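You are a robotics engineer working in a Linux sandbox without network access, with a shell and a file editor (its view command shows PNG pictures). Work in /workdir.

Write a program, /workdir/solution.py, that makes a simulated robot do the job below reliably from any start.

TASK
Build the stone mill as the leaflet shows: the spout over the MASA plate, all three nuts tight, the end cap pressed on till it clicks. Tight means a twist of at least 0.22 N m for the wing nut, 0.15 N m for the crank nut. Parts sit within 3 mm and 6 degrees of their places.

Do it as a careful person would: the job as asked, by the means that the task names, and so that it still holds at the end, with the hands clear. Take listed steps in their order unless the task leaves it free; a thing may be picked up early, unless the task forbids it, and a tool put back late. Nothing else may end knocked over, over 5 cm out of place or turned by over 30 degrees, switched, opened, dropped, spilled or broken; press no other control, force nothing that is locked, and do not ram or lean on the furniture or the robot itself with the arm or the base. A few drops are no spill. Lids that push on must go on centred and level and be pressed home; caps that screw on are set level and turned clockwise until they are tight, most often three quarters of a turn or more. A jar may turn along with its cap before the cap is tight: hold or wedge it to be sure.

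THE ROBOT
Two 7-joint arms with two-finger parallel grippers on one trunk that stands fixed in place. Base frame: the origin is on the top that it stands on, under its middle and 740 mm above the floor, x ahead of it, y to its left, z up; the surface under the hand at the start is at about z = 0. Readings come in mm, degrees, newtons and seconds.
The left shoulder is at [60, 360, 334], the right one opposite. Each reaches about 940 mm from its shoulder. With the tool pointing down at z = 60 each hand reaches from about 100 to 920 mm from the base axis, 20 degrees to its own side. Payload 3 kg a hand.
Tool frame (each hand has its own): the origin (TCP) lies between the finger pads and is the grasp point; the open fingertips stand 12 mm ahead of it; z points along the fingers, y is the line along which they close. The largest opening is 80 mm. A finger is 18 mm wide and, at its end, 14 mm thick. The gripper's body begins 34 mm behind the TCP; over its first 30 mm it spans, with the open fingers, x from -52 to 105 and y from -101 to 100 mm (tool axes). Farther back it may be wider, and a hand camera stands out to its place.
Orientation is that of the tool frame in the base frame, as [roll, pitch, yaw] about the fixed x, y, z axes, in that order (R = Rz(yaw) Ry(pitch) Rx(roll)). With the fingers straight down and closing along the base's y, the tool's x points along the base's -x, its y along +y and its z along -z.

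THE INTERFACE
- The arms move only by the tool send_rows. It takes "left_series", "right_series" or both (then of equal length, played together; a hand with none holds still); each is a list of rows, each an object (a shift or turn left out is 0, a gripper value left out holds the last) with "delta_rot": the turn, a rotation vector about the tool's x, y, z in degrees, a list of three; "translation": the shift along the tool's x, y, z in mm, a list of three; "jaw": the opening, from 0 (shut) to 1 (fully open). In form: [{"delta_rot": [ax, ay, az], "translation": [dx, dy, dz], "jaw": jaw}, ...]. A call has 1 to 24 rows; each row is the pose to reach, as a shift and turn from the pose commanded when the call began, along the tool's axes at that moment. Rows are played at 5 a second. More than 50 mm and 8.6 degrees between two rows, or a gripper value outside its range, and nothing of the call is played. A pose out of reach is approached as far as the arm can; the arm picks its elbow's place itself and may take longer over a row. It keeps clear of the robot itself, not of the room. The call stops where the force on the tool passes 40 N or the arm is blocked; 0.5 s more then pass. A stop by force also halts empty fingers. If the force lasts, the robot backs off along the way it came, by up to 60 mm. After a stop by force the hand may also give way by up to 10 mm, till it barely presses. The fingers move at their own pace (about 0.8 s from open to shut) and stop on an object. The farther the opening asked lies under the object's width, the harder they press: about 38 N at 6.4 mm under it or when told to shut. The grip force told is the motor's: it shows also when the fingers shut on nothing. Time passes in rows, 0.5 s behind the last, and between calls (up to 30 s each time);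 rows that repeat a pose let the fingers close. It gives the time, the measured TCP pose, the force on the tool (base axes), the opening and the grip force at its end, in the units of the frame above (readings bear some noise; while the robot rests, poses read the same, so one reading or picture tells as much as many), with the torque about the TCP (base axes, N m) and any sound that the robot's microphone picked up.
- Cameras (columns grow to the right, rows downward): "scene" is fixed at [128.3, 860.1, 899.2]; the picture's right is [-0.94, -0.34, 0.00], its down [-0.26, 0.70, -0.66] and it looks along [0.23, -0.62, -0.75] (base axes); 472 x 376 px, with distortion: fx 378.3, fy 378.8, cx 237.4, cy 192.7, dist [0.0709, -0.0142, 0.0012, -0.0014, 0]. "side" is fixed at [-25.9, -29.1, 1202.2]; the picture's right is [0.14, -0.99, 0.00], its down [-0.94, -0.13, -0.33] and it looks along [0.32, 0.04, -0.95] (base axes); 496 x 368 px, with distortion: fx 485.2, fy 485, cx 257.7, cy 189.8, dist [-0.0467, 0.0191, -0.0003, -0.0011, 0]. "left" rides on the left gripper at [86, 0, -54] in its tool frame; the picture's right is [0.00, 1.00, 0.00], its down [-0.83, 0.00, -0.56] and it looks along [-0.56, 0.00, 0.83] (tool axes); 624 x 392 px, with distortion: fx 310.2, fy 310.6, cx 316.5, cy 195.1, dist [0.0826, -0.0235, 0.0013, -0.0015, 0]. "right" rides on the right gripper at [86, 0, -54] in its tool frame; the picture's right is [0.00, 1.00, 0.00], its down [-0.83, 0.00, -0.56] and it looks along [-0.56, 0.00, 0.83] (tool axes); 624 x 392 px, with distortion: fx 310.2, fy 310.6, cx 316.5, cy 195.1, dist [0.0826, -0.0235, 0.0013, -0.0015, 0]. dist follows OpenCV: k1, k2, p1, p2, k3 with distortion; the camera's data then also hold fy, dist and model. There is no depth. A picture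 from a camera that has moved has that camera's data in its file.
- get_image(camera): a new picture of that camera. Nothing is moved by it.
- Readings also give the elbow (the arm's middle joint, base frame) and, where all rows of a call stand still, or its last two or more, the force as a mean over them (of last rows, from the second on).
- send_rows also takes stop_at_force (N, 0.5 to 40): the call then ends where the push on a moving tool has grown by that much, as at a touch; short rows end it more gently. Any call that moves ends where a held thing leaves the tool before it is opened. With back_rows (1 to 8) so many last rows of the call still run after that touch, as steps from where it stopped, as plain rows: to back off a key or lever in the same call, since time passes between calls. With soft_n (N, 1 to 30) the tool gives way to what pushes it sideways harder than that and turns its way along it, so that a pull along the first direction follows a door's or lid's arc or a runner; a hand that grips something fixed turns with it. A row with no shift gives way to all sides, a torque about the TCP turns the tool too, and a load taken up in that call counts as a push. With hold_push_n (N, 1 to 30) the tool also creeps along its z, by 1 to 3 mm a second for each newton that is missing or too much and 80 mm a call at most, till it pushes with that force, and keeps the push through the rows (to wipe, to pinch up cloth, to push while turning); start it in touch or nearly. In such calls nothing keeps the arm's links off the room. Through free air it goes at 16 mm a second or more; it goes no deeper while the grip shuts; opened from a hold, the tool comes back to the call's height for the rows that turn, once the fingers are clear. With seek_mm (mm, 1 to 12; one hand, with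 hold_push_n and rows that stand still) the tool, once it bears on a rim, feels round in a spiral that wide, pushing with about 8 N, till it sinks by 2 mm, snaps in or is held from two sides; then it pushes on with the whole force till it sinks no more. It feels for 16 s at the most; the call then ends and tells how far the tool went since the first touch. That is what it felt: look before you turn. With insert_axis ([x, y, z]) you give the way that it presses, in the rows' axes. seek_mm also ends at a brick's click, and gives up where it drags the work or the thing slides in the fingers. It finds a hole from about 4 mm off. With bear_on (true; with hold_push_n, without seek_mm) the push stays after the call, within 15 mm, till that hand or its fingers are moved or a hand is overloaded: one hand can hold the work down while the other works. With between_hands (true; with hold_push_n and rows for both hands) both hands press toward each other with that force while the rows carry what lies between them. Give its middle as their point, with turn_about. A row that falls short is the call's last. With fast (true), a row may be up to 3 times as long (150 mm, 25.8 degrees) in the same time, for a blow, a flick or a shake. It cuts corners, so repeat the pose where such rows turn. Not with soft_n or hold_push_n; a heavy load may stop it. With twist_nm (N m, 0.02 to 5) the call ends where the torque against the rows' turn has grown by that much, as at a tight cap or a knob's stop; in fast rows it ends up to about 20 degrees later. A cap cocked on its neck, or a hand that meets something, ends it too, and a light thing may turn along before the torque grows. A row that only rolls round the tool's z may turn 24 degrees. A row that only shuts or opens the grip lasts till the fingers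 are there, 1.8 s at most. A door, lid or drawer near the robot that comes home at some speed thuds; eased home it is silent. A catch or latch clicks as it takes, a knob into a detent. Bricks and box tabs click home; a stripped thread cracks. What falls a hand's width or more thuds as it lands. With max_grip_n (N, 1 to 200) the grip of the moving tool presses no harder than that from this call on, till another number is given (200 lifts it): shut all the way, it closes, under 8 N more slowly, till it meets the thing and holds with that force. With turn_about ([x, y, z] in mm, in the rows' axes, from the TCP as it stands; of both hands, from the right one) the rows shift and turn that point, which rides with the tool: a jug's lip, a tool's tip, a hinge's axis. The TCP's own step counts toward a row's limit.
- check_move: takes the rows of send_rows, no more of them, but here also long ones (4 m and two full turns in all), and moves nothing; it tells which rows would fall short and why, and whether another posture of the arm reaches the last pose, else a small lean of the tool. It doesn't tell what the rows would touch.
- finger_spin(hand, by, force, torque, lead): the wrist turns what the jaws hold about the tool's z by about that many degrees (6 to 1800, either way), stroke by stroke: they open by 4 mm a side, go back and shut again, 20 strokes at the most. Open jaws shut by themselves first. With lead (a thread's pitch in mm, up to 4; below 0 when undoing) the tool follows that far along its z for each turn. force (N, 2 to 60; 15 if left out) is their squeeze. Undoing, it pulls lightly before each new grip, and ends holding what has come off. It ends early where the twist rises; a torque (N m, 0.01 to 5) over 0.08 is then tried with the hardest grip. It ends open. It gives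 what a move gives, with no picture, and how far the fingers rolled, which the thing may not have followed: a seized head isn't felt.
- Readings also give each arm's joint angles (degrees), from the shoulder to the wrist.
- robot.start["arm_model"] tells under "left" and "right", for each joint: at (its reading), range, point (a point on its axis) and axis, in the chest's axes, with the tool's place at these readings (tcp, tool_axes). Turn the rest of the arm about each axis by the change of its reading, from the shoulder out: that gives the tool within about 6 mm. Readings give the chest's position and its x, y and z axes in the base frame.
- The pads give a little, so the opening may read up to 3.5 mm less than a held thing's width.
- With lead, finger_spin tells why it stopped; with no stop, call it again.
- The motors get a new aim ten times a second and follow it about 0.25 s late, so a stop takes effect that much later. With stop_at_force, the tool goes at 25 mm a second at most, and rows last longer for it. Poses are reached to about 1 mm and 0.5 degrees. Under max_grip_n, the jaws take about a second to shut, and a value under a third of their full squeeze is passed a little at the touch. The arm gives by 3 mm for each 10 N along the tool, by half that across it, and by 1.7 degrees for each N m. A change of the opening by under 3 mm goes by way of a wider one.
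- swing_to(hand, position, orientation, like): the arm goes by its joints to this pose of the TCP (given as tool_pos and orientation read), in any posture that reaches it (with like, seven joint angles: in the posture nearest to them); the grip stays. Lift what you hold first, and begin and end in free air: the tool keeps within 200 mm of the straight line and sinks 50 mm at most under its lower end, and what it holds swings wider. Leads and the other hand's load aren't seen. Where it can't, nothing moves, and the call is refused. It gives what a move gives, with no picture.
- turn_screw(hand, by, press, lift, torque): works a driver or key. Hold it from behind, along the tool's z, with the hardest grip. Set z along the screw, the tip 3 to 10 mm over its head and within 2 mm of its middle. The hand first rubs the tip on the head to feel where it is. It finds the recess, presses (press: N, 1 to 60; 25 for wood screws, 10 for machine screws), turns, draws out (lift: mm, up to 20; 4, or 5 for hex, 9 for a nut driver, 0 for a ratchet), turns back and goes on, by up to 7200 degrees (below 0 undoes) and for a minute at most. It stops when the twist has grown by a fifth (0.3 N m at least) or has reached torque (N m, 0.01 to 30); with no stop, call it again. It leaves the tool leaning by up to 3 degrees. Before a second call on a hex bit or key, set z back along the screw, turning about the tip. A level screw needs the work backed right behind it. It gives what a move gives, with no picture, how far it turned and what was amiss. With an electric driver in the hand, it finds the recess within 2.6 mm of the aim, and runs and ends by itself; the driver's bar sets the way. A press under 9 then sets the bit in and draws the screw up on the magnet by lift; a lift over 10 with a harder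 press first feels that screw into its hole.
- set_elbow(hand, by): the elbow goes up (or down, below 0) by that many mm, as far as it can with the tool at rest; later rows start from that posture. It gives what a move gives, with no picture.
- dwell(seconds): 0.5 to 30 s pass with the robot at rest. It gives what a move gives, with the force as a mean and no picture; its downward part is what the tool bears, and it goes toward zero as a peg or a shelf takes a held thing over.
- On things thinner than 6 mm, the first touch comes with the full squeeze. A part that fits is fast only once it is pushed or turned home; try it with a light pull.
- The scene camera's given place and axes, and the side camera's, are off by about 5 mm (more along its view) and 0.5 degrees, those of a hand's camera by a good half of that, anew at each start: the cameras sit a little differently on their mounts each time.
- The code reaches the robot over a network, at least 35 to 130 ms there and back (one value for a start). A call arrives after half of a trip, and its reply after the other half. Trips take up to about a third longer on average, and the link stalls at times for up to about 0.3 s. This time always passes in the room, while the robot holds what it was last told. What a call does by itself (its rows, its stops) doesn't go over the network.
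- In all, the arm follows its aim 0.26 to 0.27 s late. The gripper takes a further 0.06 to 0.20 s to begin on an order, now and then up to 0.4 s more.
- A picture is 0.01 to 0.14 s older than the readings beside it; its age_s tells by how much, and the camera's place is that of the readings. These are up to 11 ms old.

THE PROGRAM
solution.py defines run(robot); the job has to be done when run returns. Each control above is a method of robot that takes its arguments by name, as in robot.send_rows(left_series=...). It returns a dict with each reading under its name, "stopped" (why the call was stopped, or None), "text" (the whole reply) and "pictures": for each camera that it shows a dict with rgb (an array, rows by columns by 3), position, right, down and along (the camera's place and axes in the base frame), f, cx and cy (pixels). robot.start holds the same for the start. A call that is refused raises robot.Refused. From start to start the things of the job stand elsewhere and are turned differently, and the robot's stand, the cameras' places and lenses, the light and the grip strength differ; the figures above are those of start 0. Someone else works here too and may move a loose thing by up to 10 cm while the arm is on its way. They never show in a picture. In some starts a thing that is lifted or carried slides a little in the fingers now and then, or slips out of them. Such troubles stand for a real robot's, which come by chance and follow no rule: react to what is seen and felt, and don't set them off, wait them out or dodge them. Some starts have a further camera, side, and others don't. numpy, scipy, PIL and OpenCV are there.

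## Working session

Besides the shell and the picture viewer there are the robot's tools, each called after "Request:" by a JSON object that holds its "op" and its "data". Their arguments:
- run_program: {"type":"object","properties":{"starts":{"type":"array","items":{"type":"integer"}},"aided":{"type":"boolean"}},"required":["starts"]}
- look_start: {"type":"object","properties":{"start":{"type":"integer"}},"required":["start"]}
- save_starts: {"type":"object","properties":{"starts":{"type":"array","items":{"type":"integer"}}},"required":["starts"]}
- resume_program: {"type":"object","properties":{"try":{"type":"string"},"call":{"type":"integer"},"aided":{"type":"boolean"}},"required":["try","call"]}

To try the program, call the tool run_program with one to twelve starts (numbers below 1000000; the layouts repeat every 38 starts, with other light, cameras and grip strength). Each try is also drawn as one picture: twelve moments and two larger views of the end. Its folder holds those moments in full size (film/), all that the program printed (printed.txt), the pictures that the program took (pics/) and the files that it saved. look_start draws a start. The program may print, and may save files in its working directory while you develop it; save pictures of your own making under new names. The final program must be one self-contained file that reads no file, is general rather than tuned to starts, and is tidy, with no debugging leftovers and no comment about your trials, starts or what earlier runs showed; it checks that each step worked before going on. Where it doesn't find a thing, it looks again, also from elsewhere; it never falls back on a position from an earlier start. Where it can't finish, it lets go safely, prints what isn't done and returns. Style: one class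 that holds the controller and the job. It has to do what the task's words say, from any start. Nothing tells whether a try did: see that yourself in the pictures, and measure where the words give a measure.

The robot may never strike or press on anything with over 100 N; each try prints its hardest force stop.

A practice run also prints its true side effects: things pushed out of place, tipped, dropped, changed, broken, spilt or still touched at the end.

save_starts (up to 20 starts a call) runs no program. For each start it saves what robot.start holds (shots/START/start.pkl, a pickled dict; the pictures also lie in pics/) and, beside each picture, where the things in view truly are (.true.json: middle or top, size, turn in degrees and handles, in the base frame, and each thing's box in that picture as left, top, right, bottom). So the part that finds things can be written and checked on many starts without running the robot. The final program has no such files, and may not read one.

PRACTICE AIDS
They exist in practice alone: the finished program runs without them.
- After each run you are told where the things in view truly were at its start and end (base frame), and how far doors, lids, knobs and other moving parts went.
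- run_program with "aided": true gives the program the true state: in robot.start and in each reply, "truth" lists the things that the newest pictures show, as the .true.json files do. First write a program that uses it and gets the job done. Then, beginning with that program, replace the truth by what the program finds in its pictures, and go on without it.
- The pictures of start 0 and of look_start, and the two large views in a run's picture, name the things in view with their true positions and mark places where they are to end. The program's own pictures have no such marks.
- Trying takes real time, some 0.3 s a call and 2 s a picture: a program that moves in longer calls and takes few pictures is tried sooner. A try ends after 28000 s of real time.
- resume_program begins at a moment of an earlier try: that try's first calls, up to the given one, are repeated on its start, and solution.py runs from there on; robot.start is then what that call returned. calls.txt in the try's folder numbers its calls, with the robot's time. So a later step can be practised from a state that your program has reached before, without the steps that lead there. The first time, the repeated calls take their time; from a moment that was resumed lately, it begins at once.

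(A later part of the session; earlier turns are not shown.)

```bash
cd /workdir; cat src/n_see.py
```

```text
    # ------------------------------------------------------------ finding the mill and its parts

    def look_from_above(self, hands, point, height, elevations=(90, 78, 66)):
        """A list with a view of the point, as near to the height and the first elevation as an arm gets; or an empty one."""
        ways = np.array(list(product((1, 1.3), elevations, range(0, 360, 30))))
        poses = np.array([viewpoint(point, far * height / np.sin(np.radians(steep)), steep, bearing) for far, steep, bearing in ways])
        screens = self.stand + [body for body in self.fixtures.values() if body[0] is not UNSEEN]
        clear = [unhidden(np.array([point], float) + (0, 0, 3), (pose @ MOUNT)[:3, 3], screens)[0] for pose in poses]
        costs = 3 * ways[:, 0] + np.abs(elevations[0] - ways[:, 1]) / 12 + np.where(clear, 0, 20)
        hand = self.reach(hands, poses, costs)
        return [self.look(hand)] if hand else []

    def sweep(self, xs, ys, height):
        """Views of the table from above these places, which are counted from the base."""
        spots = [self.base[:3, 3] + (x, y, 0) for k, y in enumerate(ys) for x in xs[::1 if k % 2 else -1]]
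        divide = np.clip(50, min(spot[1] for spot in spots) + 1, max(spot[1] for spot in spots) - 1)
        return [view for spot in spots for view in self.look_from_above([self.HANDS[int(spot[1] < divide)]], spot, height)]

    def mask(self, views, bodies=()):
        """Marks the pixels of each view that show neither the robot nor the wall nor the bodies."""
        for view in views:
            hidden = covered(view, finger_bodies(view.tool, view.opening) + self.stand + list(bodies))
            view.open = ~hidden & (table_points(view)[..., 0] < self.wall - 2)

    def survey(self):
        """Finds the base, the room round it and all the parts."""
        self.fixtures["unseen"] = (UNSEEN, np.eye(4))
        self.park("right")
        views = []
        for hand, spot in (("left", (350, 300, 0)), ("right", (350, -50, 0)), ("left", (400, 550, 0)), ("right", (400, -300, 0))):
            if self.base is None:
                views += self.look_from_above([hand], spot, 520)
                self.base = self.find_base(views)
        if self.base is None:
            raise Trouble("the mill's base is nowhere to be seen")
        views += self.sweep((-170, 130), (460, 230, 0, -230, -460), 440)
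        self.study(views)
        del self.fixtures["unseen"]
        for _ in range(3):
            views += [view for part in self.unproven() for view in self.inspect(part)]
            self.find_parts(self.missing(), views)
        self.map_clutter(views)

    def study(self, views):
        found = self.find_base(views)
        self.base = self.base if found is None else found
        self.calibrate(views)
        self.wall = 1000.0
        self.mask(views)
        self.base = max((self.base, self.base @ turn(z=180)), key=lambda pose: self.plate_contrast(views, pose))
        self.fixtures["base"] = (BASE, self.base)
        self.find_room(views)
        self.find_parts(self.missing(), views)
        self.map_clutter(views)

    def unproven(self):
        return sorted((part for part in self.parts.values() if part.pose is not None and not part.proven),
                      key=lambda part: -part.pose[1, 3])

    def inspect(self, part):
        """Looks at the part from close by, and forgets its place if it isn't there."""
        middle = apply(part.pose, part.shape.middle)
        height = 190 + 0.3 * norm(part.shape.high - part.shape.low)
        views = self.look_from_above(self.HANDS, middle, height, (74, 86, 62, 50))
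        if views:
            self.refit(part, views, anew=True)
        part.proven = not views or self.score(part, views) > 0.19
        if not part.proven:
            part.mistaken.append(middle)
            part.pose = None
        return views

    def refit(self, part, views, spread=ON_TABLE, anew=False):
        """Fits a part on the table to the views; anew also tries its other turns."""
        self.mask(views, self.bodies([part.name]))
        seeds = [part.pose]
        if anew and part.sort == "spindle":
            middle = shift(*apply(part.pose, part.shape.middle))
            seeds = [middle @ turn(z=angle) @ inv(middle) @ part.pose @ shift(z=z) for angle in SIDES for z in (-12, 0, 12)]
        elif anew and part.kind.period and not part.kind.outline_period:
            seeds = [part.pose @ turn(z=angle) for angle in range(0, 180, 15)]
        others = self.bodies([part.name])
        part.pose = max((fit_pose(views, part.shape, seed, spread, others) for seed in seeds), key=lambda fit: fit[1])[0]

    def score(self, part, views):
        """How well the edges and the colours in the views bear out the part's pose, from 0 to 1."""
        support = fit_pose(views, part.shape, part.pose, SNUG, self.bodies([part.name]), searches=0)[1]
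        return support * overlap(views, part.shape, part.pose, part.kind.colours)

    def search(self, part):
        """Looks for a part that isn't where it was: first where it was last seen or held, then all over the table."""
        places = part.trail + [self.base[:3, 3] + (x, y, 0) for y in (0, 230, 460, -230, -460) for x in (-170, 130)]
        part.pose, part.mistaken, views = None, [], []
        for place in np.array(places) * (1, 1, 0):
            self.fixtures["unseen"] = (solid(lathe([(0, 200), (85, 200)])), shift(*place))
            try:
                views += self.look_from_above(self.HANDS, place, 330)
            finally:
                del self.fixtures["unseen"]
            for _ in range(2):
                self.find_parts([part], views, place)
                if part.pose is not None:
                    views += self.inspect(part)
                if part.pose is not None:
                    return
        raise Trouble(f"the {part.name} is nowhere to be seen")

    def missing(self):
        return [part for part in self.parts.values() if part.pose is None]

    def find_base(self, views):
        self.mask(views)
        grid = table_grid((150, 620), (-500, 800))
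        evidence = level_map(views, [share_of(tints_of(view), (BOARD, RED)) for view in views], grid, 18)[0]
        fits = []
        for pose in likely_places(evidence, grid, BASE, np.eye(4), 180, 5):
            pose = shift(*pose[:3, 3]) @ turn(z=wrap(yaw_of(pose), 180))
            fits += [fit_pose([view], BASE, pose, ON_TABLE) for view in best_views(views, pose[:3, 3], 2)]
        pose, support = max(fits, key=lambda fit: fit[1], default=(None, 0))
        return pose if support > 0.3 else None

    def calibrate(self, views):
        """Finds how each camera really sits on its hand, from the finger pads and from the base."""
        merged = [pad_view([view for view in views if view.hand == hand]) for hand in self.HANDS]
        pads = [(view, points, tangents, 4 * weights) for view in merged
                for points, tangents, weights in [pad_edges(view.opening)]]
        self.mount = {view.hand: rough_mount(view) for view in merged}
        for _ in range(2):
            for view in views:
                view.camera = view.told @ self.mount[view.hand]
            sights = [(view, *seen_edges(view, BASE, inv(view.camera) @ self.base, finger_bodies(view.tool, view.opening)))
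                      for view in views]
            sights = [sight for sight in sights if len(sight[1]) > 150]

            def trial(values):
                mounts = {hand: self.mount[hand] @ twist(six) for hand, six in zip(self.HANDS, values[3:].reshape(2, 6))}
                return mounts, self.base @ shift(*values[:2]) @ turn(z=values[2])

            def seen_as(values):
                mounts, base = trial(values)
                return ([inv(sight[0].told @ mounts[sight[0].hand]) @ base for sight in sights]
                        + [inv(MOUNT @ mounts[hand]) for hand in self.HANDS])

            spread = [3, 3, 3] + [2, 2, 2, 0.5, 0.5, 0.5] * 2
            self.mount, self.base = trial(fit_edges(sights + pads, seen_as, spread, (4, 2.5, 1.5))[0])
        for view in views:
            view.camera = view.told @ self.mount[view.hand]

    def plate_contrast(self, views, pose):
        """How much yellower the middle of the base's front is than its ends, if the base has this pose."""
        contrasts = [0.0]
        spots = apply(pose, [[(-85, y + k, z) for k in range(-24, 25, 6) for z in (5, 9, 13)] for y in (0, -75, 75)])
        for view in views:
            pixels, eye = pixels_of(view, spots), apply(inv(pose), view.camera[:3, 3])
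            if eye[0] < -110 and in_picture(view, pixels).all() and sample(view.open.astype(np.float32), pixels).min() > 0.5:
                tints = sample(tints_of(view), pixels).mean(1)
                contrasts.append((tints[1:] - tints[0])[:, :2].sum(1).min())
        return max(contrasts)

    def find_room(self, views):
        """Finds the wall and the leaflet."""
        grid = table_grid((self.base[0, 3] + 60, 950), (self.base[1, 3] - 600, self.base[1, 3] + 600))
        for view in views:
            view.bare = cv2.erode((bare_table(view) & view.open).astype(np.float32), np.ones((3, 3)))
        taken = not_bare(views, grid)[0]
        self.wall = np.percentile(np.where(taken, 0, grid[..., 0]).max(0), 70) + 3
        taken = np.where(grid[..., 0] < self.wall - 4, taken, 0.5).astype(np.float32)
        fits = [fit_pose(best_views(views, pose[:3, 3], 6), LEAFLET, pose, ON_TABLE)
                for pose in likely_places(taken, grid, LEAFLET, turn(z=-16), 33, 4)]
        if fits:
            self.fixtures["leaflet"] = (LEAFLET, max(fits, key=lambda fit: fit[1])[0])

    def candidates(self, name, views, grid, allowed):
        """Poses on the table at which the views may show this kind of part, with their scores, the best first."""
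        sort = KINDS[name]
        evidence = level_map(views, [share_of(tints_of(view), sort.colours) for view in views], grid, sort.level)[0]
        poses = likely_places(evidence, grid, sort.shape, sort.rest, sort.outline_period, 10, allowed)
        if name in ("spindle", "crank"):
            poses += [shift(*middle) @ turn(z=180) @ shift(*-middle) @ pose
                      for pose in poses[:3] for middle in [apply(pose, sort.shape.middle)]]
        rough = [(pose, best_views(views, apply(pose, sort.shape.middle), 4)) for pose in poses]
        rough = sorted(((overlap(near, sort.shape, pose, sort.colours), pose, near) for pose, near in rough),
                       key=lambda entry: -entry[0])
        found = []
        for agreement, pose, near in rough[:5]:
            if agreement > 0.5 * rough[0][0]:
                pose, support = fit_pose(near, sort.shape, pose, ON_TABLE, searches=1)
                found.append(Record(kind=name, pose=pose, support=support, agreement=overlap(near, sort.shape, pose, sort.colours)))
                found[-1].score = support * found[-1].agreement
        return sorted(found, key=lambda entry: -entry.score)

    def find_parts(self, parts, views, around=None):
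        """Gives the parts the poses that suit the views best, the large ones first; it searches around a point if given."""
        if around is None:
            grid = table_grid((-60, self.wall), self.base[1, 3] + np.array([-700, 700]))
        else:
            grid = table_grid(around[0] + np.array([-240, 240]), around[1] + np.array([-240, 240]))
        for large in (True, False):
            wanted = [part for part in parts if (norm(part.shape.high - part.shape.low) > 100) == large]
            self.mask(views, [body for body in self.bodies() if body[0] is not UNSEEN])
            allowed = large or ~large_patches(views, grid)
            found = [entry for sort in dict.fromkeys(part.sort for part in wanted)
                     for entry in self.candidates(sort, views, grid, allowed)]
            for entry in sorted(found, key=lambda entry: -entry.score):
                part = next((part for part in wanted if part.sort == entry.kind and part.pose is None), None)
                if part and entry.score > 0.12 and not self.taken(part, entry.pose):
                    part.pose, part.score = entry.pose, entry.score

    def taken(self, part, pose):
        """Whether the part would share its place with a known one, or lie where it was not found before."""
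        middle = apply(pose, part.shape.middle)
        for other in self.parts.values():
            if other.pose is not None and other is not part and not other.seated:
                for a, here, b, there in ((part, pose, other, other.pose), (other, other.pose, part, pose)):
                    spot = apply(inv(there) @ here, a.shape.middle)
                    if norm((spot - b.shape.middle)[:2] / (b.shape.high - b.shape.low)[:2]) < 0.5 and b.sort != "spindle":
                        return True
        return any(norm(middle - place) < 12 for place in part.mistaken)

    def map_clutter(self, views, cell=6.0):
        """Maps whatever else stands on the table, from where it hides the table top."""
        grid = table_grid((-60, self.wall - 8), self.base[1, 3] + np.array([-800, 800]), cell)
        self.mask(views)
        for view in views:
            known = covered(view, [body for body in self.bodies() if body[0] is not UNSEEN] + self.stand, 5)
            bare = (bare_table(view) & view.open) | known
            view.bare = cv2.erode(cv2.medianBlur(bare.astype(np.float32), 3), np.ones((5, 5)))
        table = np.zeros(grid.shape[:2], np.uint8)
        spots = np.argwhere(ndimage.binary_opening(~not_bare(views, grid)[0], iterations=4))
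        cv2.fillConvexPoly(table, cv2.convexHull(spots[:, ::-1].astype(np.int32)), 1)
        filled = np.zeros(table.shape + (36,), bool)
        for k in range(int(110 / cell)):
            filled[..., k] = np.all(not_bare(views, grid + (0, 0, k * cell)), 0)
        filled &= ndimage.binary_erosion(table, iterations=4)[..., None]
        filled &= ndimage.binary_dilation(filled[..., 1:4].all(2), iterations=6)[..., None]
        filled = np.maximum.accumulate(filled[..., ::-1], 2)[..., ::-1]
        distances = np.minimum(ndimage.distance_transform_edt(~filled) * cell - cell / 2, 100) if filled.any() else filled + 100.0
        self.clutter = Record(corner=grid[0, 0], cell=cell, distances=distances)

    def new_part(self, name):
        sort = name if name in KINDS else name.split(" ", 1)[1]
        return Record(name=name, sort=sort, kind=KINDS[sort], shape=KINDS[sort].shape, pose=None, seated=False, on_mill=False, proven=False, relays=0,
                      mistaken=[], trail=[])
```

```bash
cd /workdir; cat src/d_vision.py
```

```text
# ---------------------------------------------------------------- pictures and edges

FINGER = solid(loft([(-36, 20, 9, 12, 0), (-24, 18, 9, 11.5, 0), (-6, 7.5, 8.5, 10, 0), (12, 7, 8, 9.5, 0)]))
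OPPONENT = np.array([[0.3, 0.5, 0.2], [0.9, -0.9, 0.0], [0.4, 0.4, -0.8]], np.float32)


def make_view(picture, opening):
    """A picture with its lens, and the camera's pose as it is told."""
    told = shift(*picture["position"])
    told[:3, :3] = Rotation.from_matrix(np.c_[picture["right"], picture["down"], picture["along"]]).as_matrix()
    rgb = np.ascontiguousarray(picture["rgb"][..., :3])
    return Record(rgb=rgb, told=told, camera=told, tool=told @ inv(MOUNT), opening=opening, tints=None,
                  tones=cv2.GaussianBlur(rgb.astype(np.float32) @ OPPONENT.T, (0, 0), 0.6),
                  focal=np.array([picture["f"], picture.get("fy", picture["f"])], float),
                  centre=np.array([picture["cx"], picture["cy"]], float),
                  lens=np.array(picture.get("dist", np.zeros(5)), float))


def project(view, points):
    """Pixels of points given in the camera's frame."""
    flat = np.clip(points[..., :2] / np.maximum(points[..., 2:], 1), -1.6, 1.6)
    x, y = flat[..., 0], flat[..., 1]
    k1, k2, p1, p2, k3 = view.lens
    r = np.minimum(x * x + y * y, 2)
    gain = 1 + r * (k1 + r * (k2 + r * k3))
    bent = np.stack([x * gain + 2 * p1 * x * y + p2 * (r + 2 * x * x),
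                     y * gain + 2 * p2 * x * y + p1 * (r + 2 * y * y)], -1)
    return bent * view.focal + view.centre


def pixels_of(view, points):
    return project(view, apply(inv(view.camera), points))


def rays_of(view, pixels):
    matrix = np.array([[view.focal[0], 0, view.centre[0]], [0, view.focal[1], view.centre[1]], [0, 0, 1]])
    flat = cv2.undistortPoints(np.asarray(pixels, float).reshape(-1, 1, 2), matrix, view.lens)[:, 0]
    return np.c_[flat, np.ones(len(flat))] @ view.camera[:3, :3].T


def on_level(view, pixels, height):
    """Where the pixels' rays meet the level plane at this height."""
    rays, eye = rays_of(view, pixels), view.camera[:3, 3]
    return eye + rays * ((height - eye[2]) / np.minimum(rays[:, 2:], -1e-3))


def table_points(view):
    """Where each pixel's ray meets the level of the table top."""
    height, width = view.rgb.shape[:2]
    pixels = np.stack(np.meshgrid(np.arange(1.5, width, 4), np.arange(1.5, height, 4)), -1)
    return cv2.resize(on_level(view, pixels, 0).reshape(*pixels.shape[:2], 3), (width, height))


def in_picture(view, pixels, border=3):
    size = np.array(view.rgb.shape[1::-1])
    return ((pixels > border) & (pixels < size - 1 - border)).all(-1)


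def sample(image, pixels):
    """The image's values at pixels (n, m, 2)."""
    maps = pixels.astype(np.float32)
    return cv2.remap(image, maps[..., 0], maps[..., 1], cv2.INTER_LINEAR, borderMode=cv2.BORDER_REPLICATE)


def finger_bodies(tool, opening):
    return [(FINGER, tool @ turn(z=angle) @ shift(opening / 2)) for angle in (90, -90)]


def outline(piece, section, spacing):
    """Points round one section of a loft, with their tangents."""
    z, x, hx, hy, r = section
    if hx == hy == 0:
        angle = np.linspace(0, 2 * np.pi, max(12, int(2 * np.pi * r / spacing)), endpoint=False) + 0.05
        c, s = np.cos(angle), np.sin(angle)
        return np.c_[x + r * c, piece.y + r * s, 0 * c + z], np.c_[-s, c, 0 * c]
    sides = [line((x - hx, piece.y + k * (hy + r), z), (x + hx, piece.y + k * (hy + r), z), spacing) for k in (-1, 1)]
    sides += [line((x + k * (hx + r), piece.y - hy, z), (x + k * (hx + r), piece.y + hy, z), spacing) for k in (-1, 1)]
    return tuple(np.vstack(part) for part in zip(*sides))


def line(start, end, spacing):
    start, end = np.array(start, float), np.array(end, float)
    count = max(1, int(round(norm(end - start) / spacing)))
    shares = (np.arange(count)[:, None] + 0.5) / count
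    return start + shares * (end - start), np.tile(unit(end - start), (count, 1))


def creases(shape):
    """The shape's sharp edges: points, tangents, the normals of both faces and the inner angle."""
    if shape.edges is None:
        pieces = []
        for piece in shape.lofts:
            spacing = np.clip(piece.sections[:, 2:].max() / 8, 1.2, 5)
            pieces += [outline(piece, section, spacing) for section in piece.sections]
            if not piece.sections[:, 4].any():
                for a, b in product((-1, 1), repeat=2):
                    corners = [(x + a * hx, piece.y + b * hy, z) for z, x, hx, hy, _ in piece.sections]
                    pieces += [line(p, q, spacing) for p, q in zip(corners, corners[1:])]
        points, tangents = (np.vstack(part) for part in zip(*pieces))
        across = unit(np.cross(tangents, (0.31, 0.57, 0.76)))
        basis = np.stack([across, np.cross(tangents, across)], 1)

        def direction(angle):
            return np.stack([np.cos(angle), np.sin(angle)], -1) @ basis

        angles = np.arange(60) * np.pi / 30
        inside = distance(shape, points[:, None] + 0.25 * direction(angles[None])) < 0
        begins = inside & ~np.roll(inside, 1, 1)
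        first, span = angles[begins.argmax(1)] - np.pi / 60, inside.mean(1) * 2 * np.pi
        normals = direction(np.c_[first - np.pi / 2, first + span + np.pi / 2])
        keep = (begins.sum(1) == 1) & (np.abs(span - np.pi) > 0.15)
        shape.edges = points[keep], tangents[keep], normals[keep], np.degrees(span[keep])
    return shape.edges


def contours(shape, eye):
    """Points, tangents and normals where the round sides turn away from the eye."""
    found = [np.zeros((3, 0, 3))]
    for piece in shape.lofts:
        if piece.hole or piece.sections[:, 2:4].any():
            continue
        for (z0, x, _, _, r0), (z1, _, _, _, r1) in zip(piece.sections, piece.sections[1:]):
            z, r = line((z0, r0, 0), (z1, r1, 0), np.clip((z1 - z0) / 14, 1.2, 4))[0].T[:2]
            slope, dx, dy = (r1 - r0) / (z1 - z0), eye[0] - x, eye[1] - piece.y
            cosine = (r0 + slope * (eye[2] - z0)) / max(np.hypot(dx, dy), 1e-6)
            for side in (-1, 1) * bool(abs(cosine) < 1):
                angle = np.arctan2(dy, dx) + side * np.arccos(cosine)
                c, s, ones = np.cos(angle), np.sin(angle), np.ones((len(z), 1))
                found.append(np.array([np.c_[x + r * c, piece.y + r * s, z], ones * unit(np.array([slope * c, slope * s, 1])),
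                                       ones * unit(np.array([c, s, -slope]))]))
    points, tangents, normals = np.concatenate(found, 1)
    keep = distance(shape, points + 0.2 * normals) > 0.05
    keep &= distance(shape, points - 0.2 * normals) < 0
    return points[keep], tangents[keep], normals[keep]


def unhidden(points, eye, bodies):
    """Which points the eye sees past the bodies."""
    rays, ranges = unit(eye - points), norm(eye - points, axis=1)
    clear = np.ones(len(points), bool)
    for shape, pose in bodies:
        origin, ray = (points - pose[:3, 3]) @ pose[:3, :3], rays @ pose[:3, :3]
        ends = (np.array([shape.low, shape.high])[:, None] - origin) / np.where(np.abs(ray) < 1e-9, 1e-9, ray)
        gone, last = np.maximum(ends.min(0).max(1), 0.6), np.minimum(ends.max(0).min(1), ranges)
        for _ in range(40):
            going = np.flatnonzero(clear & (gone < last))
            if not len(going):
                break
            gap = distance(shape, origin[going] + gone[going, None] * ray[going])
            clear[going[gap < 0]] = False
            gone[going] += np.maximum(gap, 1.2)
    return clear


def seen_edges(view, shape, seen_as, others=()):
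    """Points, tangents and weights of the edges that show of a shape at this pose in the camera's frame."""
    eye = inv(seen_as)[:3, 3]
    points, tangents, normals, inner = creases(shape)
    facing = (normals * unit(eye - points)[:, None]).sum(-1) > 0.03
    sharpness = np.clip((np.abs(inner - 180) - 25) / 65, 0, 1)
    weights = np.where(inner < 180, np.where(facing.all(1), 0.7 * sharpness, facing.any(1)),
                       0.3 * sharpness * facing.all(1))
    weights = weights * np.where(points[:, 2] < shape.low[2] + 0.1, 0.5, 1)
    more_points, more_tangents, more_normals = contours(shape, eye)
    outward = np.vstack([unit(normals.sum(1)), more_normals])
    points, tangents = np.vstack([points, more_points]), np.vstack([tangents, more_tangents])
    weights = np.r_[weights, np.ones(len(more_points))]
    weights *= np.minimum(1.3 * norm(np.cross(tangents, unit(eye - points)), axis=1), 1)
    keep = (weights > 0.1) & in_picture(view, project(view, apply(seen_as, points)))
    back = inv(view.camera @ seen_as)
    bodies = [(shape, np.eye(4))] + [(other, back @ pose) for other, pose in others]
    keep[keep] = unhidden(points[keep] + 0.3 * outward[keep], eye, bodies)
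    return points[keep], tangents[keep], weights[keep]


def edge_pixels(view, points, tangents, seen_as):
    """Pixels of edge points and the unit normals of the edges in the picture."""
    pixels = project(view, apply(seen_as, points))
    along = unit(project(view, apply(seen_as, points + 0.1 * tangents)) - pixels)
    return pixels, along[..., ::-1] * (1, -1)


def edge_profiles(view, pixels, normals, reach):
    """Offsets along the normals, and how strong an edge of that direction lies at each."""
    offsets = np.arange(-reach - 1, reach + 1.01, 0.5)
    spots = pixels[:, None] + offsets[:, None] * normals[:, None]
    before, middle, after = (sample(view.tones, spots + k * normals[:, None, ::-1] * (1, -1)) for k in (-1, 0, 1))
    tones = (before + middle + after) / 3
    level = ndimage.uniform_filter1d(tones[..., 0], 9, axis=1)[:, 1:-1] + 25
    across = norm(tones[:, 2:] - tones[:, :-2], axis=2)
    return offsets[1:-1], np.maximum(across - 0.25 * norm(after - before, axis=2)[:, 1:-1], 0) / level


def edge_merits(view, pixels, normals, reach):
    """Offsets along the normals, how surely an edge lies at each (0 to 1), and the profiles that tell so."""
    offsets, strength = edge_profiles(view, pixels, normals, reach)
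    left, middle, right = strength[:, :-2], strength[:, 1:-1], strength[:, 2:]
    merit = middle ** 2 / (middle ** 2 + 0.04 ** 2) * (middle >= left) * (middle > right)
    return offsets[1:-1], merit, (left, middle, right)


def nearest_edges(view, pixels, normals, reach):
    """For each pixel the offset of the likeliest edge within reach, and its strength from 0 to 1."""
    offsets, merit, profiles = edge_merits(view, pixels, normals, reach)
    best = (merit * (profiles[1] + 0.1) ** 0.3 * np.exp(-(offsets / (0.8 * reach)) ** 2)).argmax(1)
    a, b, c, merit = (values[np.arange(len(best)), best] for values in (*profiles, merit))
    return offsets[best] + 0.25 * np.clip((c - a) / np.maximum(2 * b - a - c, 1e-6), -1, 1), merit


def search_edges(sights, seen_as, spread):
    """The values, anywhere within the spread, that lay the most edges onto edges: a narrowing random search."""
    random, skip = np.random.default_rng(0), sum(len(sight[1]) for sight in sights) // 400 + 1
    sights = [(view, *(part[::skip] for part in edges)) for view, *edges in sights]
    poses = [seen_as(0.01 * step) for step in np.vstack([0 * spread, np.diag(spread)])]
    lines = [edge_pixels(view, points, tangents, pose) for (view, points, tangents, _), pose in zip(sights, poses[0])]
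    slopes = np.hstack([[100 * ((project(sight[0], apply(moved[k], sight[1])) - pixels) * normals).sum(1) for moved in poses[1:]]
                        for k, (sight, (pixels, normals)) in enumerate(zip(sights, lines))]).astype(np.float32)
    reach = int(np.clip(2.5 * np.percentile(norm(slopes, axis=0), 80), 3, 40))
    merits = [edge_merits(sight[0], *line, reach) for sight, line in zip(sights, lines)]
    merit = np.vstack([m * np.minimum(profiles[1] / 0.25, 1) ** 0.3 for _, m, profiles in merits])
    weights, middle = np.concatenate([sight[3] for sight in sights]), merit.shape[1] // 2
    shape = np.linalg.eigh(slopes * weights @ slopes.T / weights.sum())
    best, step = np.zeros((1, len(spread))), 1e3
    for blur in np.geomspace(max(reach / 9, 1.2), 0.8, 4):
        bell = np.exp(-(np.arange(-int(4 * blur), int(4 * blur) + 1) / (2 * blur)) ** 2)
        near = np.exp(ndimage.grey_dilation(np.log(merit + 1e-3), structure=np.log(bell)[None], mode="constant", cval=-7))
        near = np.pad(near * weights[:, None] / weights.sum(), ((0, 0), (1, 1)))
        sizes = np.minimum(1.1, step / np.sqrt(np.maximum(shape[0], 1e-9)))
        trials = np.vstack([best, best[random.integers(len(best), size=1500)]
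                            + random.normal(size=(1500, len(spread))) * sizes @ shape[1].T])
        cells = np.clip(2 * (trials.astype(np.float32) @ slopes) + middle + 1.5, 0, near.shape[1] - 1).astype(np.int32)
        scores = near.ravel()[cells + near.shape[1] * np.arange(len(near))].sum(1) - (trials ** 2).sum(1) / 100
        best, step = trials[np.argsort(-scores)[:20]], 0.7 * blur
    return best[0] * spread


def fit_edges(sights, seen_as, spread, reaches, start=0.0):
    """Finds the values that lay edges best onto pictures.

    sights holds (view, edge points, tangents, weights); seen_as(values) gives each sight's pose in its
    camera's frame. The values are expected within spread of zero. Returns them with the
    share of each sight's edges that is borne out.
    """
    spread = np.array(spread, float)
    values = np.zeros(len(spread)) + start
    used = [k for k, sight in enumerate(sights) if len(sight[1])]

    def match(reach):
        poses = seen_as(values)
        for k in used:
            view, points, tangents, weights = sights[k]
            pixels, normals = edge_pixels(view, points, tangents, poses[k])
            offsets, merit = nearest_edges(view, pixels, normals, reach)
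            yield k, pixels + offsets[:, None] * normals, normals, weights * merit, offsets

    for reach in np.repeat(reaches, 2) if used else ():
        matches = list(match(reach))

        def misses(trial):
            poses = seen_as(trial)
            return np.concatenate([((project(sights[k][0], apply(poses[k], sights[k][1])) - found) * normals).sum(1)
                                   for k, found, normals, _, _ in matches])

        trust = np.concatenate([m[3] for m in matches])
        miss = misses(values)
        slopes = np.array([misses(values + 0.01 * step) - miss for step in np.eye(len(values))]).T / 0.01
        change = np.zeros(len(values))
        for _ in range(5):
            weight = 0.25 * trust / (1 + ((miss + slopes @ change) / (0.3 * reach)) ** 2) ** 2
            change = -np.linalg.solve(slopes.T @ (weight[:, None] * slopes) + np.diag(spread ** -2.0),
                                      slopes.T @ (weight * miss) + values / spread ** 2)
        values = values + change
    support = np.zeros(len(sights))
    for k, _, _, trust, offsets in match(2):
        support[k] = (trust * np.exp(-(offsets / 0.9) ** 2)).sum() / (sights[k][3].sum() + 1)
    return values, support


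def viewpoint(target, away, elevation=90.0, bearing=0.0):
    """The tool pose whose camera looks at the target from so far away, facing along the bearing."""
    facing = turn(z=bearing) @ turn(y=elevation - 55.77) @ DOWN @ MOUNT
    facing[:3, 3] = np.array(target) - away * facing[:3, 2]
    return facing @ inv(MOUNT)
```

```bash
cd /workdir; cat src/e_find.py; cat dev/hook_base.py; cat dev/h10.py; cat dev/t29.py dev/t13.py
```

```text
# ---------------------------------------------------------------- colours, and finding things by them

GREY, RED, BRASS, HANDLE, BOARD = (-0.21, 0.34), (0.55, 0.26), (0.05, -0.5), (0.14, -0.17), (0.11, 0.14)
GLARE = (-0.24, 0.15)
CELL = 2.0
ON_TABLE = (3, 3, 0.01, 0.01, 0.01, 5)
NEAR_TABLE = (1.5, 1.5, 1.2, 0.01, 0.01, 2)
SNUG = (0.5, 0.3, 0.5, 0.5, 0.7, 0.7)


def tints_of(view):
    """Each pixel's redness, blueness and lightness, as logarithms, compared with the table top."""
    if view.tints is None:
        red, green, blue = cv2.split(np.log(cv2.GaussianBlur(view.rgb.astype(np.float32), (0, 0), 0.7) + 4))
        tints = np.dstack([red - green, blue - green, green])
        table = np.array([0.27, -0.45, 5.0], np.float32)
        for tolerance in (0.2, 0.1, 0.06):
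            wooden = tints[(np.abs(tints[..., :2] - table[:2]) < tolerance).all(2)]
            if len(wooden) > 3000:
                table = np.median(wooden, 0)
        view.tints = tints - table
    return view.tints


def share_of(tints, colours):
    """How much of one of the colours there is in each tint, from 0 (bare table) to 1."""
    shares = []
    for a, b in colours:
        along = (tints[..., 0] * a + tints[..., 1] * b) / (a * a + b * b)
        beside = (tints[..., 0] * b - tints[..., 1] * a) / (a * a + b * b) / np.maximum(along, 0.7)
        share = np.clip(1.5 * along - 0.25, 0, 1) * np.exp(-(beside / 0.55) ** 4)
        shares.append(np.clip(tints[..., 2] / 0.12 - 1, 0, 1) * (tints[..., 0] < -0.08) if (a, b) == GLARE else share)
    return np.max(shares, 0)


def bare_table(view):
    tints = tints_of(view)
    return (np.abs(tints[..., 0] - 0.01) < 0.065) & (np.abs(tints[..., 1] + 0.02) < 0.13) & (tints[..., 2] > -0.8)


def covered(view, bodies, margin=2):
    """The pixels behind the bodies, holes and all."""
    mask = np.zeros(view.rgb.shape[:2], np.uint8)
    for shape, pose in bodies:
        for piece in (p for p in shape.lofts if not p.hole):
            rings = [apply(inv(view.camera) @ pose, outline(piece, section, 8)[0]) for section in piece.sections]
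            for points in map(np.vstack, zip(rings, rings[1:])):
                points = np.linspace(points, points.mean(0), 4)[:3].reshape(-1, 3)
                if (points[:, 2] > 10).any():
                    cv2.fillConvexPoly(mask, cv2.convexHull(project(view, points[points[:, 2] > 10]).astype(np.int32)), 1)
    return cv2.dilate(mask, np.ones((2 * margin + 1,) * 2, np.uint8)) > 0


def table_grid(xs, ys, cell=CELL):
    return np.stack(np.meshgrid(np.arange(*xs, cell), np.arange(*ys, cell), [0.0], indexing="ij"), -1)[:, :, 0]


def level_map(views, images, grid, height):
    """The mean of the views' images, laid onto a level plane, and how well each cell was seen."""
    total, weights = 0, 1e-6
    for view, image in zip(views, images):
        local = apply(inv(view.camera), grid + (0, 0, height))
        pixels = project(view, local)
        weight = in_picture(view, pixels) * (local[..., 2] > 30) * sample(view.open.astype(np.float32), pixels)
        weight = weight * (abs(view.camera[2, 3] - height) / norm(local, axis=-1)) ** 6
        total, weights = total + weight * sample(image.astype(np.float32), pixels), weights + weight
    return (total / weights).astype(np.float32), weights


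def footprint(shape, rest):
    """A filter for level maps that answers to the shape's outline from above, as it rests on the table."""
    corners = apply(rest, list(product(*zip(shape.low, shape.high))))
    half = CELL * np.ceil(norm(corners[:, :2], axis=1).max() / CELL + 5)
    grid = table_grid((-half, half + 1), (-half, half + 1))
    inside = np.any([distance(shape, apply(inv(rest), grid + (0, 0, z))) < 0.5
                     for z in np.arange(1, corners[:, 2].max(), 4)], 0)
    away = ndimage.distance_transform_edt(~inside)
    around = (away > 1) & (away < 5)
    return (inside / inside.sum() - around / around.sum()).astype(np.float32)


def likely_places(evidence, grid, shape, rest, period, count, allowed=True):
    """The poses at which the shape's footprint matches a level map best."""
    kernel = footprint(shape, rest)
    middle = (len(kernel) - 1) / 2
    yaws = np.arange(0, max(period, 1), np.clip(300 / middle, 4, 20))
    best, best_yaw = np.full(evidence.shape, -1, np.float32), np.zeros(evidence.shape, np.float32)
    for yaw in yaws:
        turned = cv2.warpAffine(kernel, cv2.getRotationMatrix2D((middle, middle), yaw, 1), kernel.shape)
        answer = cv2.filter2D(evidence, -1, turned, borderType=cv2.BORDER_CONSTANT)
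        best_yaw[answer > best] = yaw
        best = np.maximum(best, answer)
    peaks = np.argwhere((best == ndimage.maximum_filter(best, 9)) & (best > 0.1) & allowed)
    peaks = peaks[np.argsort(-best[tuple(peaks.T)])[:count]]
    return [shift(*grid[i, j]) @ turn(z=best_yaw[i, j]) @ rest for i, j in peaks]


def overlap(views, shape, pose, colours):
    """How well the shape's silhouette and the colours' patches agree, from 0 to 1."""
    both, either = 0.0, 1e-6
    for view in views:
        corners = apply(inv(view.camera) @ pose, list(product(*zip(shape.low, shape.high))))
        spots = np.clip(project(view, corners), 0, view.rgb.shape[1::-1])
        low, high = spots.min(0) - 5, spots.max(0) + 5
        pixels = np.stack(np.meshgrid(*np.linspace(low, high, 36).T), -1).reshape(-1, 2)
        usable = in_picture(view, pixels) & (sample(view.open.astype(np.float32), pixels[None])[0] > 0.5)
        if usable.sum() < 100:
            continue
        inside = np.zeros(len(pixels), bool)
        inside[usable] = ~unhidden(on_level(view, pixels[usable], -1), view.camera[:3, 3], [(shape, pose)])
        near = usable & ndimage.binary_dilation(inside.reshape(36, 36), iterations=5).ravel()
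        if near.any():
            shares = share_of(sample(tints_of(view), pixels[near][None])[0], colours)
            both, either = both + np.minimum(shares, inside[near]).sum(), either + np.maximum(shares, inside[near]).sum()
    return both / (either + 20)


def fit_pose(views, shape, pose, spread, others=(), pivot=None, searches=2):
    """The pose near the given one that fits the edges in the views best, and the share of edges borne out.

    spread tells how far it may shift and turn along the axes of the pivot, a level frame if left out.
    """
    frame, spread = shift(*pose[:3, 3]) if pivot is None else pivot, np.array(spread, float)
    before, after, values = np.array([inv(view.camera) @ frame for view in views]), inv(frame) @ pose, np.zeros(6)
    for stage in range(searches + 1):
        sights = [(view, *seen_edges(view, shape, ahead @ twist(values) @ after, finger_bodies(view.tool, view.opening) + list(others)))
                  for view, ahead in zip(views, before)]
        shown = [k for k, sight in enumerate(sights) if len(sight[1]) > 5]
        if not shown:
            return pose, 0.0
        sights = [sights[k] for k in shown]
        if stage < searches:
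            values = values + search_edges(sights, lambda six: before[shown] @ twist(values + six) @ after, spread / 2 ** stage)
    values, support = fit_edges(sights, lambda six: before[shown] @ twist(six) @ after, spread, (2.5, 1.5), values)
    return frame @ twist(values) @ after, np.average(support, weights=[sight[3].sum() for sight in sights])


def pad_edges(opening):
    """Points, tangents and weights of the outline of both dark finger pads, in the tool's frame."""
    corners = [(9, 0, 9.1), (9, 9, 9.1), (9, 9, -6), (9, 8, -6), (-9, 8, -6), (-9, 0, -6), (-9, 0, 1)]
    lines = [line(*ends, 0.7) for k, ends in enumerate(zip(corners, corners[1:])) if k != 2]
    points, tangents = (np.vstack([part[1:-1] for part in parts]) for parts in zip(*lines))
    points[:, 1] += opening / 2
    mirror = np.array([1, -1, 1])
    return np.vstack([points, points * mirror]), np.vstack([tangents, tangents * -mirror]), np.ones(2 * len(points))


def pad_view(views):
    """One camera's views merged into a view in which only its own fingers stay sharp."""
    merged = Record(**vars(views[0]))
    merged.tones = np.mean([view.tones for view in views], 0)
    return merged


def rough_mount(view):
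    """The camera's shift on its mount, to a millimetre, from where the dark pads lie in its picture."""
    points, tangents, _ = pad_edges(view.opening)
    shifts = np.array(list(product(np.arange(-8, 8.1, 0.5), np.arange(-8, 8.1, 0.5), range(-12, 13))))
    local, normals = apply(inv(MOUNT), points), edge_pixels(view, points, tangents, inv(MOUNT))[1]
    light, contrasts = np.log(view.tones[..., 0] + 10), []
    for some in np.array_split(shifts, 10):
        pixels = project(view, local - some[:, None])
        contrasts.append(np.clip(sample(light, pixels + 2 * normals) - sample(light, pixels - 2 * normals), -0.5, 0.5).mean(1))
    return shift(*shifts[np.abs(np.concatenate(contrasts)).argmax()])


def not_bare(views, points):
    """Which points have no bare table behind them in any of the views, and whether two views saw them."""
    solid_there, seen = np.ones(points.shape[:-1], bool), np.zeros(points.shape[:-1], int)
    for view in views:
        local = apply(inv(view.camera), points)
        pixels = project(view, local)
        inside = in_picture(view, pixels) & (local[..., 2] > 30)
        solid_there &= ~(inside & (sample(view.bare, pixels) > 0.5))
        seen += inside & (sample(view.open.astype(np.float32), pixels) > 0.5)
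    return solid_there, seen > 1


def large_patches(views, grid):
    """The cells in or by patches that are too large for a small part, and in which no view shows the table top."""
    for view in views:
        view.bare = cv2.erode((bare_table(view) & view.open).astype(np.float32), np.ones((3, 3)))
    hidden = not_bare(views, grid + (0, 0, 4))[0].astype(np.uint8)
    large = cv2.morphologyEx(hidden, cv2.MORPH_OPEN, cv2.getStructuringElement(cv2.MORPH_ELLIPSE, (23, 23)))
    return cv2.dilate(large, np.ones((5, 5), np.uint8)) > 0


def best_views(views, point, count):
    """The views that show the point, nearest first."""
    showing = []
    for view in views:
        local = apply(inv(view.camera), [point])
        pixel = project(view, local)
        if local[0, 2] > 30 and in_picture(view, pixel, 8)[0] and view.open[int(pixel[0, 1]), int(pixel[0, 0])]:
            showing.append((norm(local), view))
    return [view for _, view in sorted(showing, key=lambda pair: pair[0])[:count]]


import pickle,time,os,json,sys,traceback
np.set_printoptions(precision=1,suppress=True,linewidth=200)
LOG=open('log.txt','w') if os.path.basename(os.getcwd())!='workdir' else sys.stdout
def log(*a):print(*a,file=LOG,flush=True)
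KEYS=('mount','bias','base','parts','fixtures','wall','clutter','load','extra')
class Dev(MillBuilder):
    nv=0;nc=0;tag='';extra=None
    def call(self,control,**a):
        t=time.time();h=a.get('hand') or ('left' if 'left_series' in a else 'right');t0=self.state['t']
        try:r=super().call(control,**a)
        except self.robot.Refused as e:
            log('  REFUSED',control,e);raise
        self.nc+=1;s=self.state
        x={k:v for k,v in a.items() if 'series' not in k and k not in('hand','position','orientation','like')}
        if control=='swing_to':x=f"like{np.array(a['like'])} q{self.joints(h)}"
        if control=='send_rows':r0=a[h+'_series'];x=f"n{len(r0)} {np.array(r0[-1]['translation'])}{np.array(r0[-1]['delta_rot'])} {x or ''}"
        tx=' '.join(l for l in r['text'].split('\n') if not any(l.startswith(k) for k in('left_','right_','chest','t: ','stopped (')) and 'joints allow' not in l)
        log(f"  #{self.nc} {s['t']:.1f} {control[:5]} {h[0]} {x or ''} -> {s[h+'_tool_pos']} {s[h+'_orientation']} F{s[h+'_force']} M{s[h+'_moment']} o{s[h+'_opening']} g{s[h+'_grip_force']} {r['stopped'] or ''} {tx[:400]}")
        return r
    def look(self,hand):
        v=super().look(hand);self.nc+=1
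        v.tag=self.tag+'-'+sys._getframe(1).f_code.co_name
        d={k:x for k,x in vars(v).items() if k!='tones'};d['rgb']=cv2.imencode('.png',v.rgb)[1]
        d['world']={n:(p.pose,p.seated) for n,p in self.parts.items()};d['load']={h:l and (l.part.name,l.pose) for h,l in self.load.items()};d['base']=self.base
        pickle.dump(d,open(f'v{self.nc:03d}_{v.tag.replace(" ","")}.pkl','wb'));log(f'  #{self.nc} look',hand,v.tag)
        return v
    def save(self,name):
        pickle.dump({'nc':self.nc,'st':{k:v for k,v in self.state.items() if k not in('pictures','truth')},**{k:getattr(self,k) for k in KEYS}},open(f'ck_{name.replace(" ","")}.pkl','wb'));log('CHECKPOINT',name,self.nc)
    def restore(self,f):
        d=pickle.load(open(f,'rb'))
        for k,v in d.items():setattr(self,k,v)
        self.bias={h:np.eye(4) for h in self.HANDS}
        for p in self.parts.values():
            for k,v in vars(self.new_part(p.name)).items():
                if k in('kind','shape') or not hasattr(p,k):setattr(p,k,v)
    def inspect(self,part):
        self.tag=part.name;r=super().inspect(part);log('INSPECT',part.name,part.proven,None if part.pose is None or not r else round(self.score(part,r),2),None if part.pose is None else (part.pose[:2,3],round(yaw_of(part.pose),1)));return r
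    def note(self,*a):
        if a[0]=='TROUBLE':print(f"{self.state['t']:.0f}s",a[1]);self.ntr=getattr(self,'ntr',0)+1;self.save(f'trouble{self.ntr}')
        log('   ',*[np.round(x,2).tolist() if isinstance(x,(np.ndarray,float,np.floating)) else x for x in a])
    def persist(self,part,work):
        self.tag=part.name;log('PART',part.name);super().persist(part,work);self.save(part.name+('' if part.seated else '_aside'))
    def cheat(self):
        s=self.s=int(os.getcwd().split('_start')[1].split('/')[0]);w=pickle.load(open('/workdir/dev/worlds.pkl','rb'))[s%38]
        self.base=w['base'];self.wall=w['wall'];bx,by=self.base[:2,3]
        self.fixtures={'base':(BASE,self.base),'leaflet':(LEAFLET,w['leaflet']),'div':(solid(block((-96,96),(-55,2),(0,88)),lathe([(0,102),(52,60)],190,-194),lathe([(0,90),(58,60)],-60,-179)),shift(bx+30,by-506))}
        for n,P in w['parts'].items():self.parts[n].pose=P;self.parts[n].proven=True
        self.park('right');views=[]
        for h,k in(('left',1),('right',-1)):
            for d in((-100,120*k,0),(60,0,0),(-60,-60*k,0)):views+=self.look_from_above([h],self.base[:3,3]+d,380)
        self.calibrate(views);self.fixtures['base']=(BASE,self.base);log('CAL',self.base[:2,3],yaw_of(self.base),[untwist(m) for m in self.mount.values()]);self.save('cheat')
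TN={'trough':('masa trough',(-14.5,0,12)),'bed stone':('bed stone',(0,0,15)),'runner stone':('runner stone',(0,0,22)),'feed worm':('feed worm',(0,0,25)),'hopper':('corn hopper',(0,0,27)),'bridge':('mill bridge',(0,0,6)),'bush':('bearing bush',(0,0,11)),'crank':('mill crank',(-37.5,0,37)),'grip':('crank grip',(0,0,27.5)),'wing nut':('wing nut',(0,0,10.5)),'crank nut':('crank nut',(0,0,8)),'end cap':('end cap',(0,0,8)),'spindle':('mill spindle',(0,0,95))}
class Spy:
    def __init__(s,r):s.r=r;s.truth=None
    def __getattr__(s,k):return getattr(s.r,k)
    def get_image(s,**a):
        x=s.r.get_image(**a);s.truth=x.get('truth');return x
def tline(b,part,pose):
    T=getattr(b.robot,'truth',None)
    if not T or pose is None:return ''
    n,c=TN[part.sort];c=apply(pose,c);ts=[t for t in T if t['name']==n]
    if not ts:return f'{part.name}:unseen'
    t=min(ts,key=lambda t:norm(t['centre']-c))
    return f"{part.name}: true-bel{np.array(t['centre'])-c} @{np.array(t['centre'])-b.base[:3,3]} yaw{t['yaw']:.0f}/{yaw_of(pose):.1f} tilt{t['tilt']}/{tilt_of(pose):.1f} z{t['foot_top_z']}"
def truthlog(b,*names):
    o=[tline(b,l.part,b.carried(h)) for h,l in b.load.items() if l]+[tline(b,b.parts[n],b.parts[n].pose) for n in names]
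    if any(o):log('    TRUE',' | '.join(o))
def _wrap(name,after):
    f=getattr(MillBuilder,name)
    def g(self,*a,**k):
        r=f(self,*a,**k);after(self,*a);return r
    setattr(Dev,name,g)
_wrap('sight_mate',lambda b,v:truthlog(b,*[n for n in('spindle','crank') if b.parts[n].seated][-1:]))
_wrap('check_seat',lambda b,p,*a:truthlog(b,p.name,*['spindle']*(b.parts['spindle'].seated and p.name!='spindle')))
_wrap('follow_turns',lambda b,h,p:p.sort=='crank nut' and truthlog(b,'crank','crank nut'))
_wrap('tighten',lambda b,p,*a:truthlog(b,p.name))
def chain(b,names):
    for n in names:
        p=b.parts[n]
        try:b.persist(p,b.fit_part)
        except Exception as e:
            log('FAILED',n,repr(e),traceback.format_exc() if not isinstance(e,Trouble) else '');print('FAILED',n,e)
            for h,l in b.load.items():
                if l:b.look(h);truthlog(b)
            return False
    return True
def run(robot):
    b=Dev(Spy(robot));b.cheat()
    if b.s in(6,25,1):
        b.make_room();chain(b,ORDER)
    else:
        chain(b,['spindle','bridge','bush','first wing nut','second wing nut','crank','crank nut','grip','end cap'])
    print('t',b.state['t'])
# offline emulation of the whole job: planning + paths
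from t13 import *
class Emu(MillBuilder):
    def note(self,*a):pass
    def go(self,hand,q):
        o=self.other(hand);self.state[o+'_joint angles']=[-65,-15,0,115,0,80,-45];t=time.time()
        for k in range(3):
            if self.plan_path(hand,q) or self.plan_path(hand,q,16):break
            self.out.append('NOWAY')
        if time.time()-t>6:self.out.append(f'path{time.time()-t:.0f}s')
        self.state[hand+'_joint angles']=q
    def pick(self,part,move):
        self.state[move.hand+'_opening']=move.grasp.opening;self.go(move.hand,move.pick_joints)
        self.state[move.hand+'_opening']=move.grasp.width;self.load[move.hand]=Record(part=part,pose=inv(move.grasp.pose))
        T=move.pose@move.grasp.pose;lean=np.degrees(np.arcsin(np.clip(T[2,0],-1,1)))
        if move.cost>6 or not move.final:self.out.append(f"{part.name.replace(' ','')[:7]}{'' if move.final else '>'}{move.hand[0]}{lean:.0f}({move.cost:.0f})")
    def put_down(self,part,move):
        self.go(move.hand,move.place_joints);self.load[move.hand]=None;part.pose=move.pose;part.relays+=1
    def persist(self,part,work):
        try:
            for _ in range(5):
                if work(part):return
            raise Trouble('loop')
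        except Trouble as e:
            self.out.append(f'FAIL[{part.name} @{(apply(part.pose,part.shape.middle)-self.base[:3,3])[:2].round().tolist()} {str(e)[:18]}]');self.failed(part)
    def failed(self,part):
        st=self.step_for(part);part.pose=raised(st.poses[0],-st.short);part.seated=True
    def fit_part(self,part):
        st=self.step_for(part);move=self.plan_transfer(part,st);self.pick(part,move);self.put_down(part,move)
        if move.final:part.pose=raised(move.pose,-st.short-8*('wing' in part.name));part.seated=True
        return move.final
def emu(s):
    b=world(s);b.__class__=Emu;b.out=[];return b
if __name__=='__main__':
    for s in map(int,sys.argv[1:]):
        b=emu(s);t0=time.time();b.make_room();b.out.append('|')
        for p in b.parts.values():b.persist(p,b.fit_part)
        print(s,b.base[:2,3].astype(int),f'{time.time()-t0:.0f}s',' '.join(b.out),flush=True)
from dv import *
NM={'masa trough':'trough','mill spindle':'spindle','corn hopper':'hopper','mill bridge':'bridge','bearing bush':'bush','mill crank':'crank','crank grip':'grip'}
ORDER=['trough','bed stone','spindle','runner stone','feed worm','hopper','bridge','bush','first wing nut','second wing nut','crank','crank nut','grip','end cap']
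def world(s):
    b=MillBuilder(Record(start=pickle.load(open(f'/workdir/shots/{s}/start.pkl','rb'))))
    T={t['name']:t for t in truth(s)};sp=T['mill spindle']['centre']
    d=T.get('narrow divider')
    if d:bx,by=d['centre'][0]-30,d['centre'][1]+506
    else:bx,by={1:(335,30),5:(335,30),17:(385,80),23:(385,180),28:(385,180),29:(385,-20),31:(385,380)}[s]
    b.base=shift(bx,by);b.wall=bx+360;b.fixtures['base']=(BASE,b.base)
    L=T.get('stone mill leaflet');b.fixtures['leaflet']=(LEAFLET,shift(*L['centre'][:2])@turn(z=L['yaw']+90) if L else shift(bx+250,by))
    b.fixtures['div']=(solid(block((-96,96),(-55,2),(0,88)),lathe([(0,102),(52,60)],190,-194),lathe([(0,90),(58,60)],-60,-179)),shift(bx+30,by-506))
    for n,sh,P in tposes(s):
        n=NM.get(n,n)
        if n=='wing nut':n='second wing nut' if b.parts['first wing nut'].pose is not None else 'first wing nut'
        b.parts[n]=b.new_part(n);b.parts[n].pose=P
    for k,p in enumerate(b.missing()):p.pose=shift(bx-60,by+560-40*k)@p.kind.rest;print(s,'missing',p.name)
    for h in b.HANDS:b.state[h+'_joint angles']=[-65,-15,0,115,0,80,-45]
    return b
if __name__=='__main__':
  for s in map(int,sys.argv[1:]):
    b=world(s);o=[];t0=time.time()
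    p=b.parts['spindle'];t=time.time();tr=b.plan_relay(p,b.seat_stations(p,b.step_for(p)));o.append(f'pre {tr.cost:.0f} {time.time()-t:.0f}s')
    if np.isfinite(tr.cost):p.pose=tr.pose
    for n in ORDER:
        if n not in b.parts:o.append(n+':none');continue
        p=b.parts[n];st=b.step_for(p);t=time.time();txt=''
        try:
            for k in range(3):
                tr=b.plan_transfer(p,st);T=tr.pose@tr.grasp.pose
                lean=np.degrees(np.arcsin(T[2,0])) if tilt_of(T@DOWN)<89 else 90*np.sign(T[2,0])
                txt+=f"{'>' if k else ''}{tr.hand[0]}{lean:.0f}{'b' if T[0,2]<-.3 and abs(lean)>40 else ''}({tr.cost:.0f})"
                p.pose=tr.pose
                if tr.final:break
                p.relays+=1
        except Trouble as e:txt+='FAIL '+str(e)[:16];p.pose=st.poses[0]
        p.pose=raised(p.pose,-st.short);p.seated=True;o.append(f'{n.replace(" stone","").replace(" ","")[:7]} {txt}'+(f' {time.time()-t:.0f}s' if time.time()-t>8 else ''))
    print(s,b.base[:2,3].astype(int),f'{time.time()-t0:.0f}s',' | '.join(o),flush=True)
```

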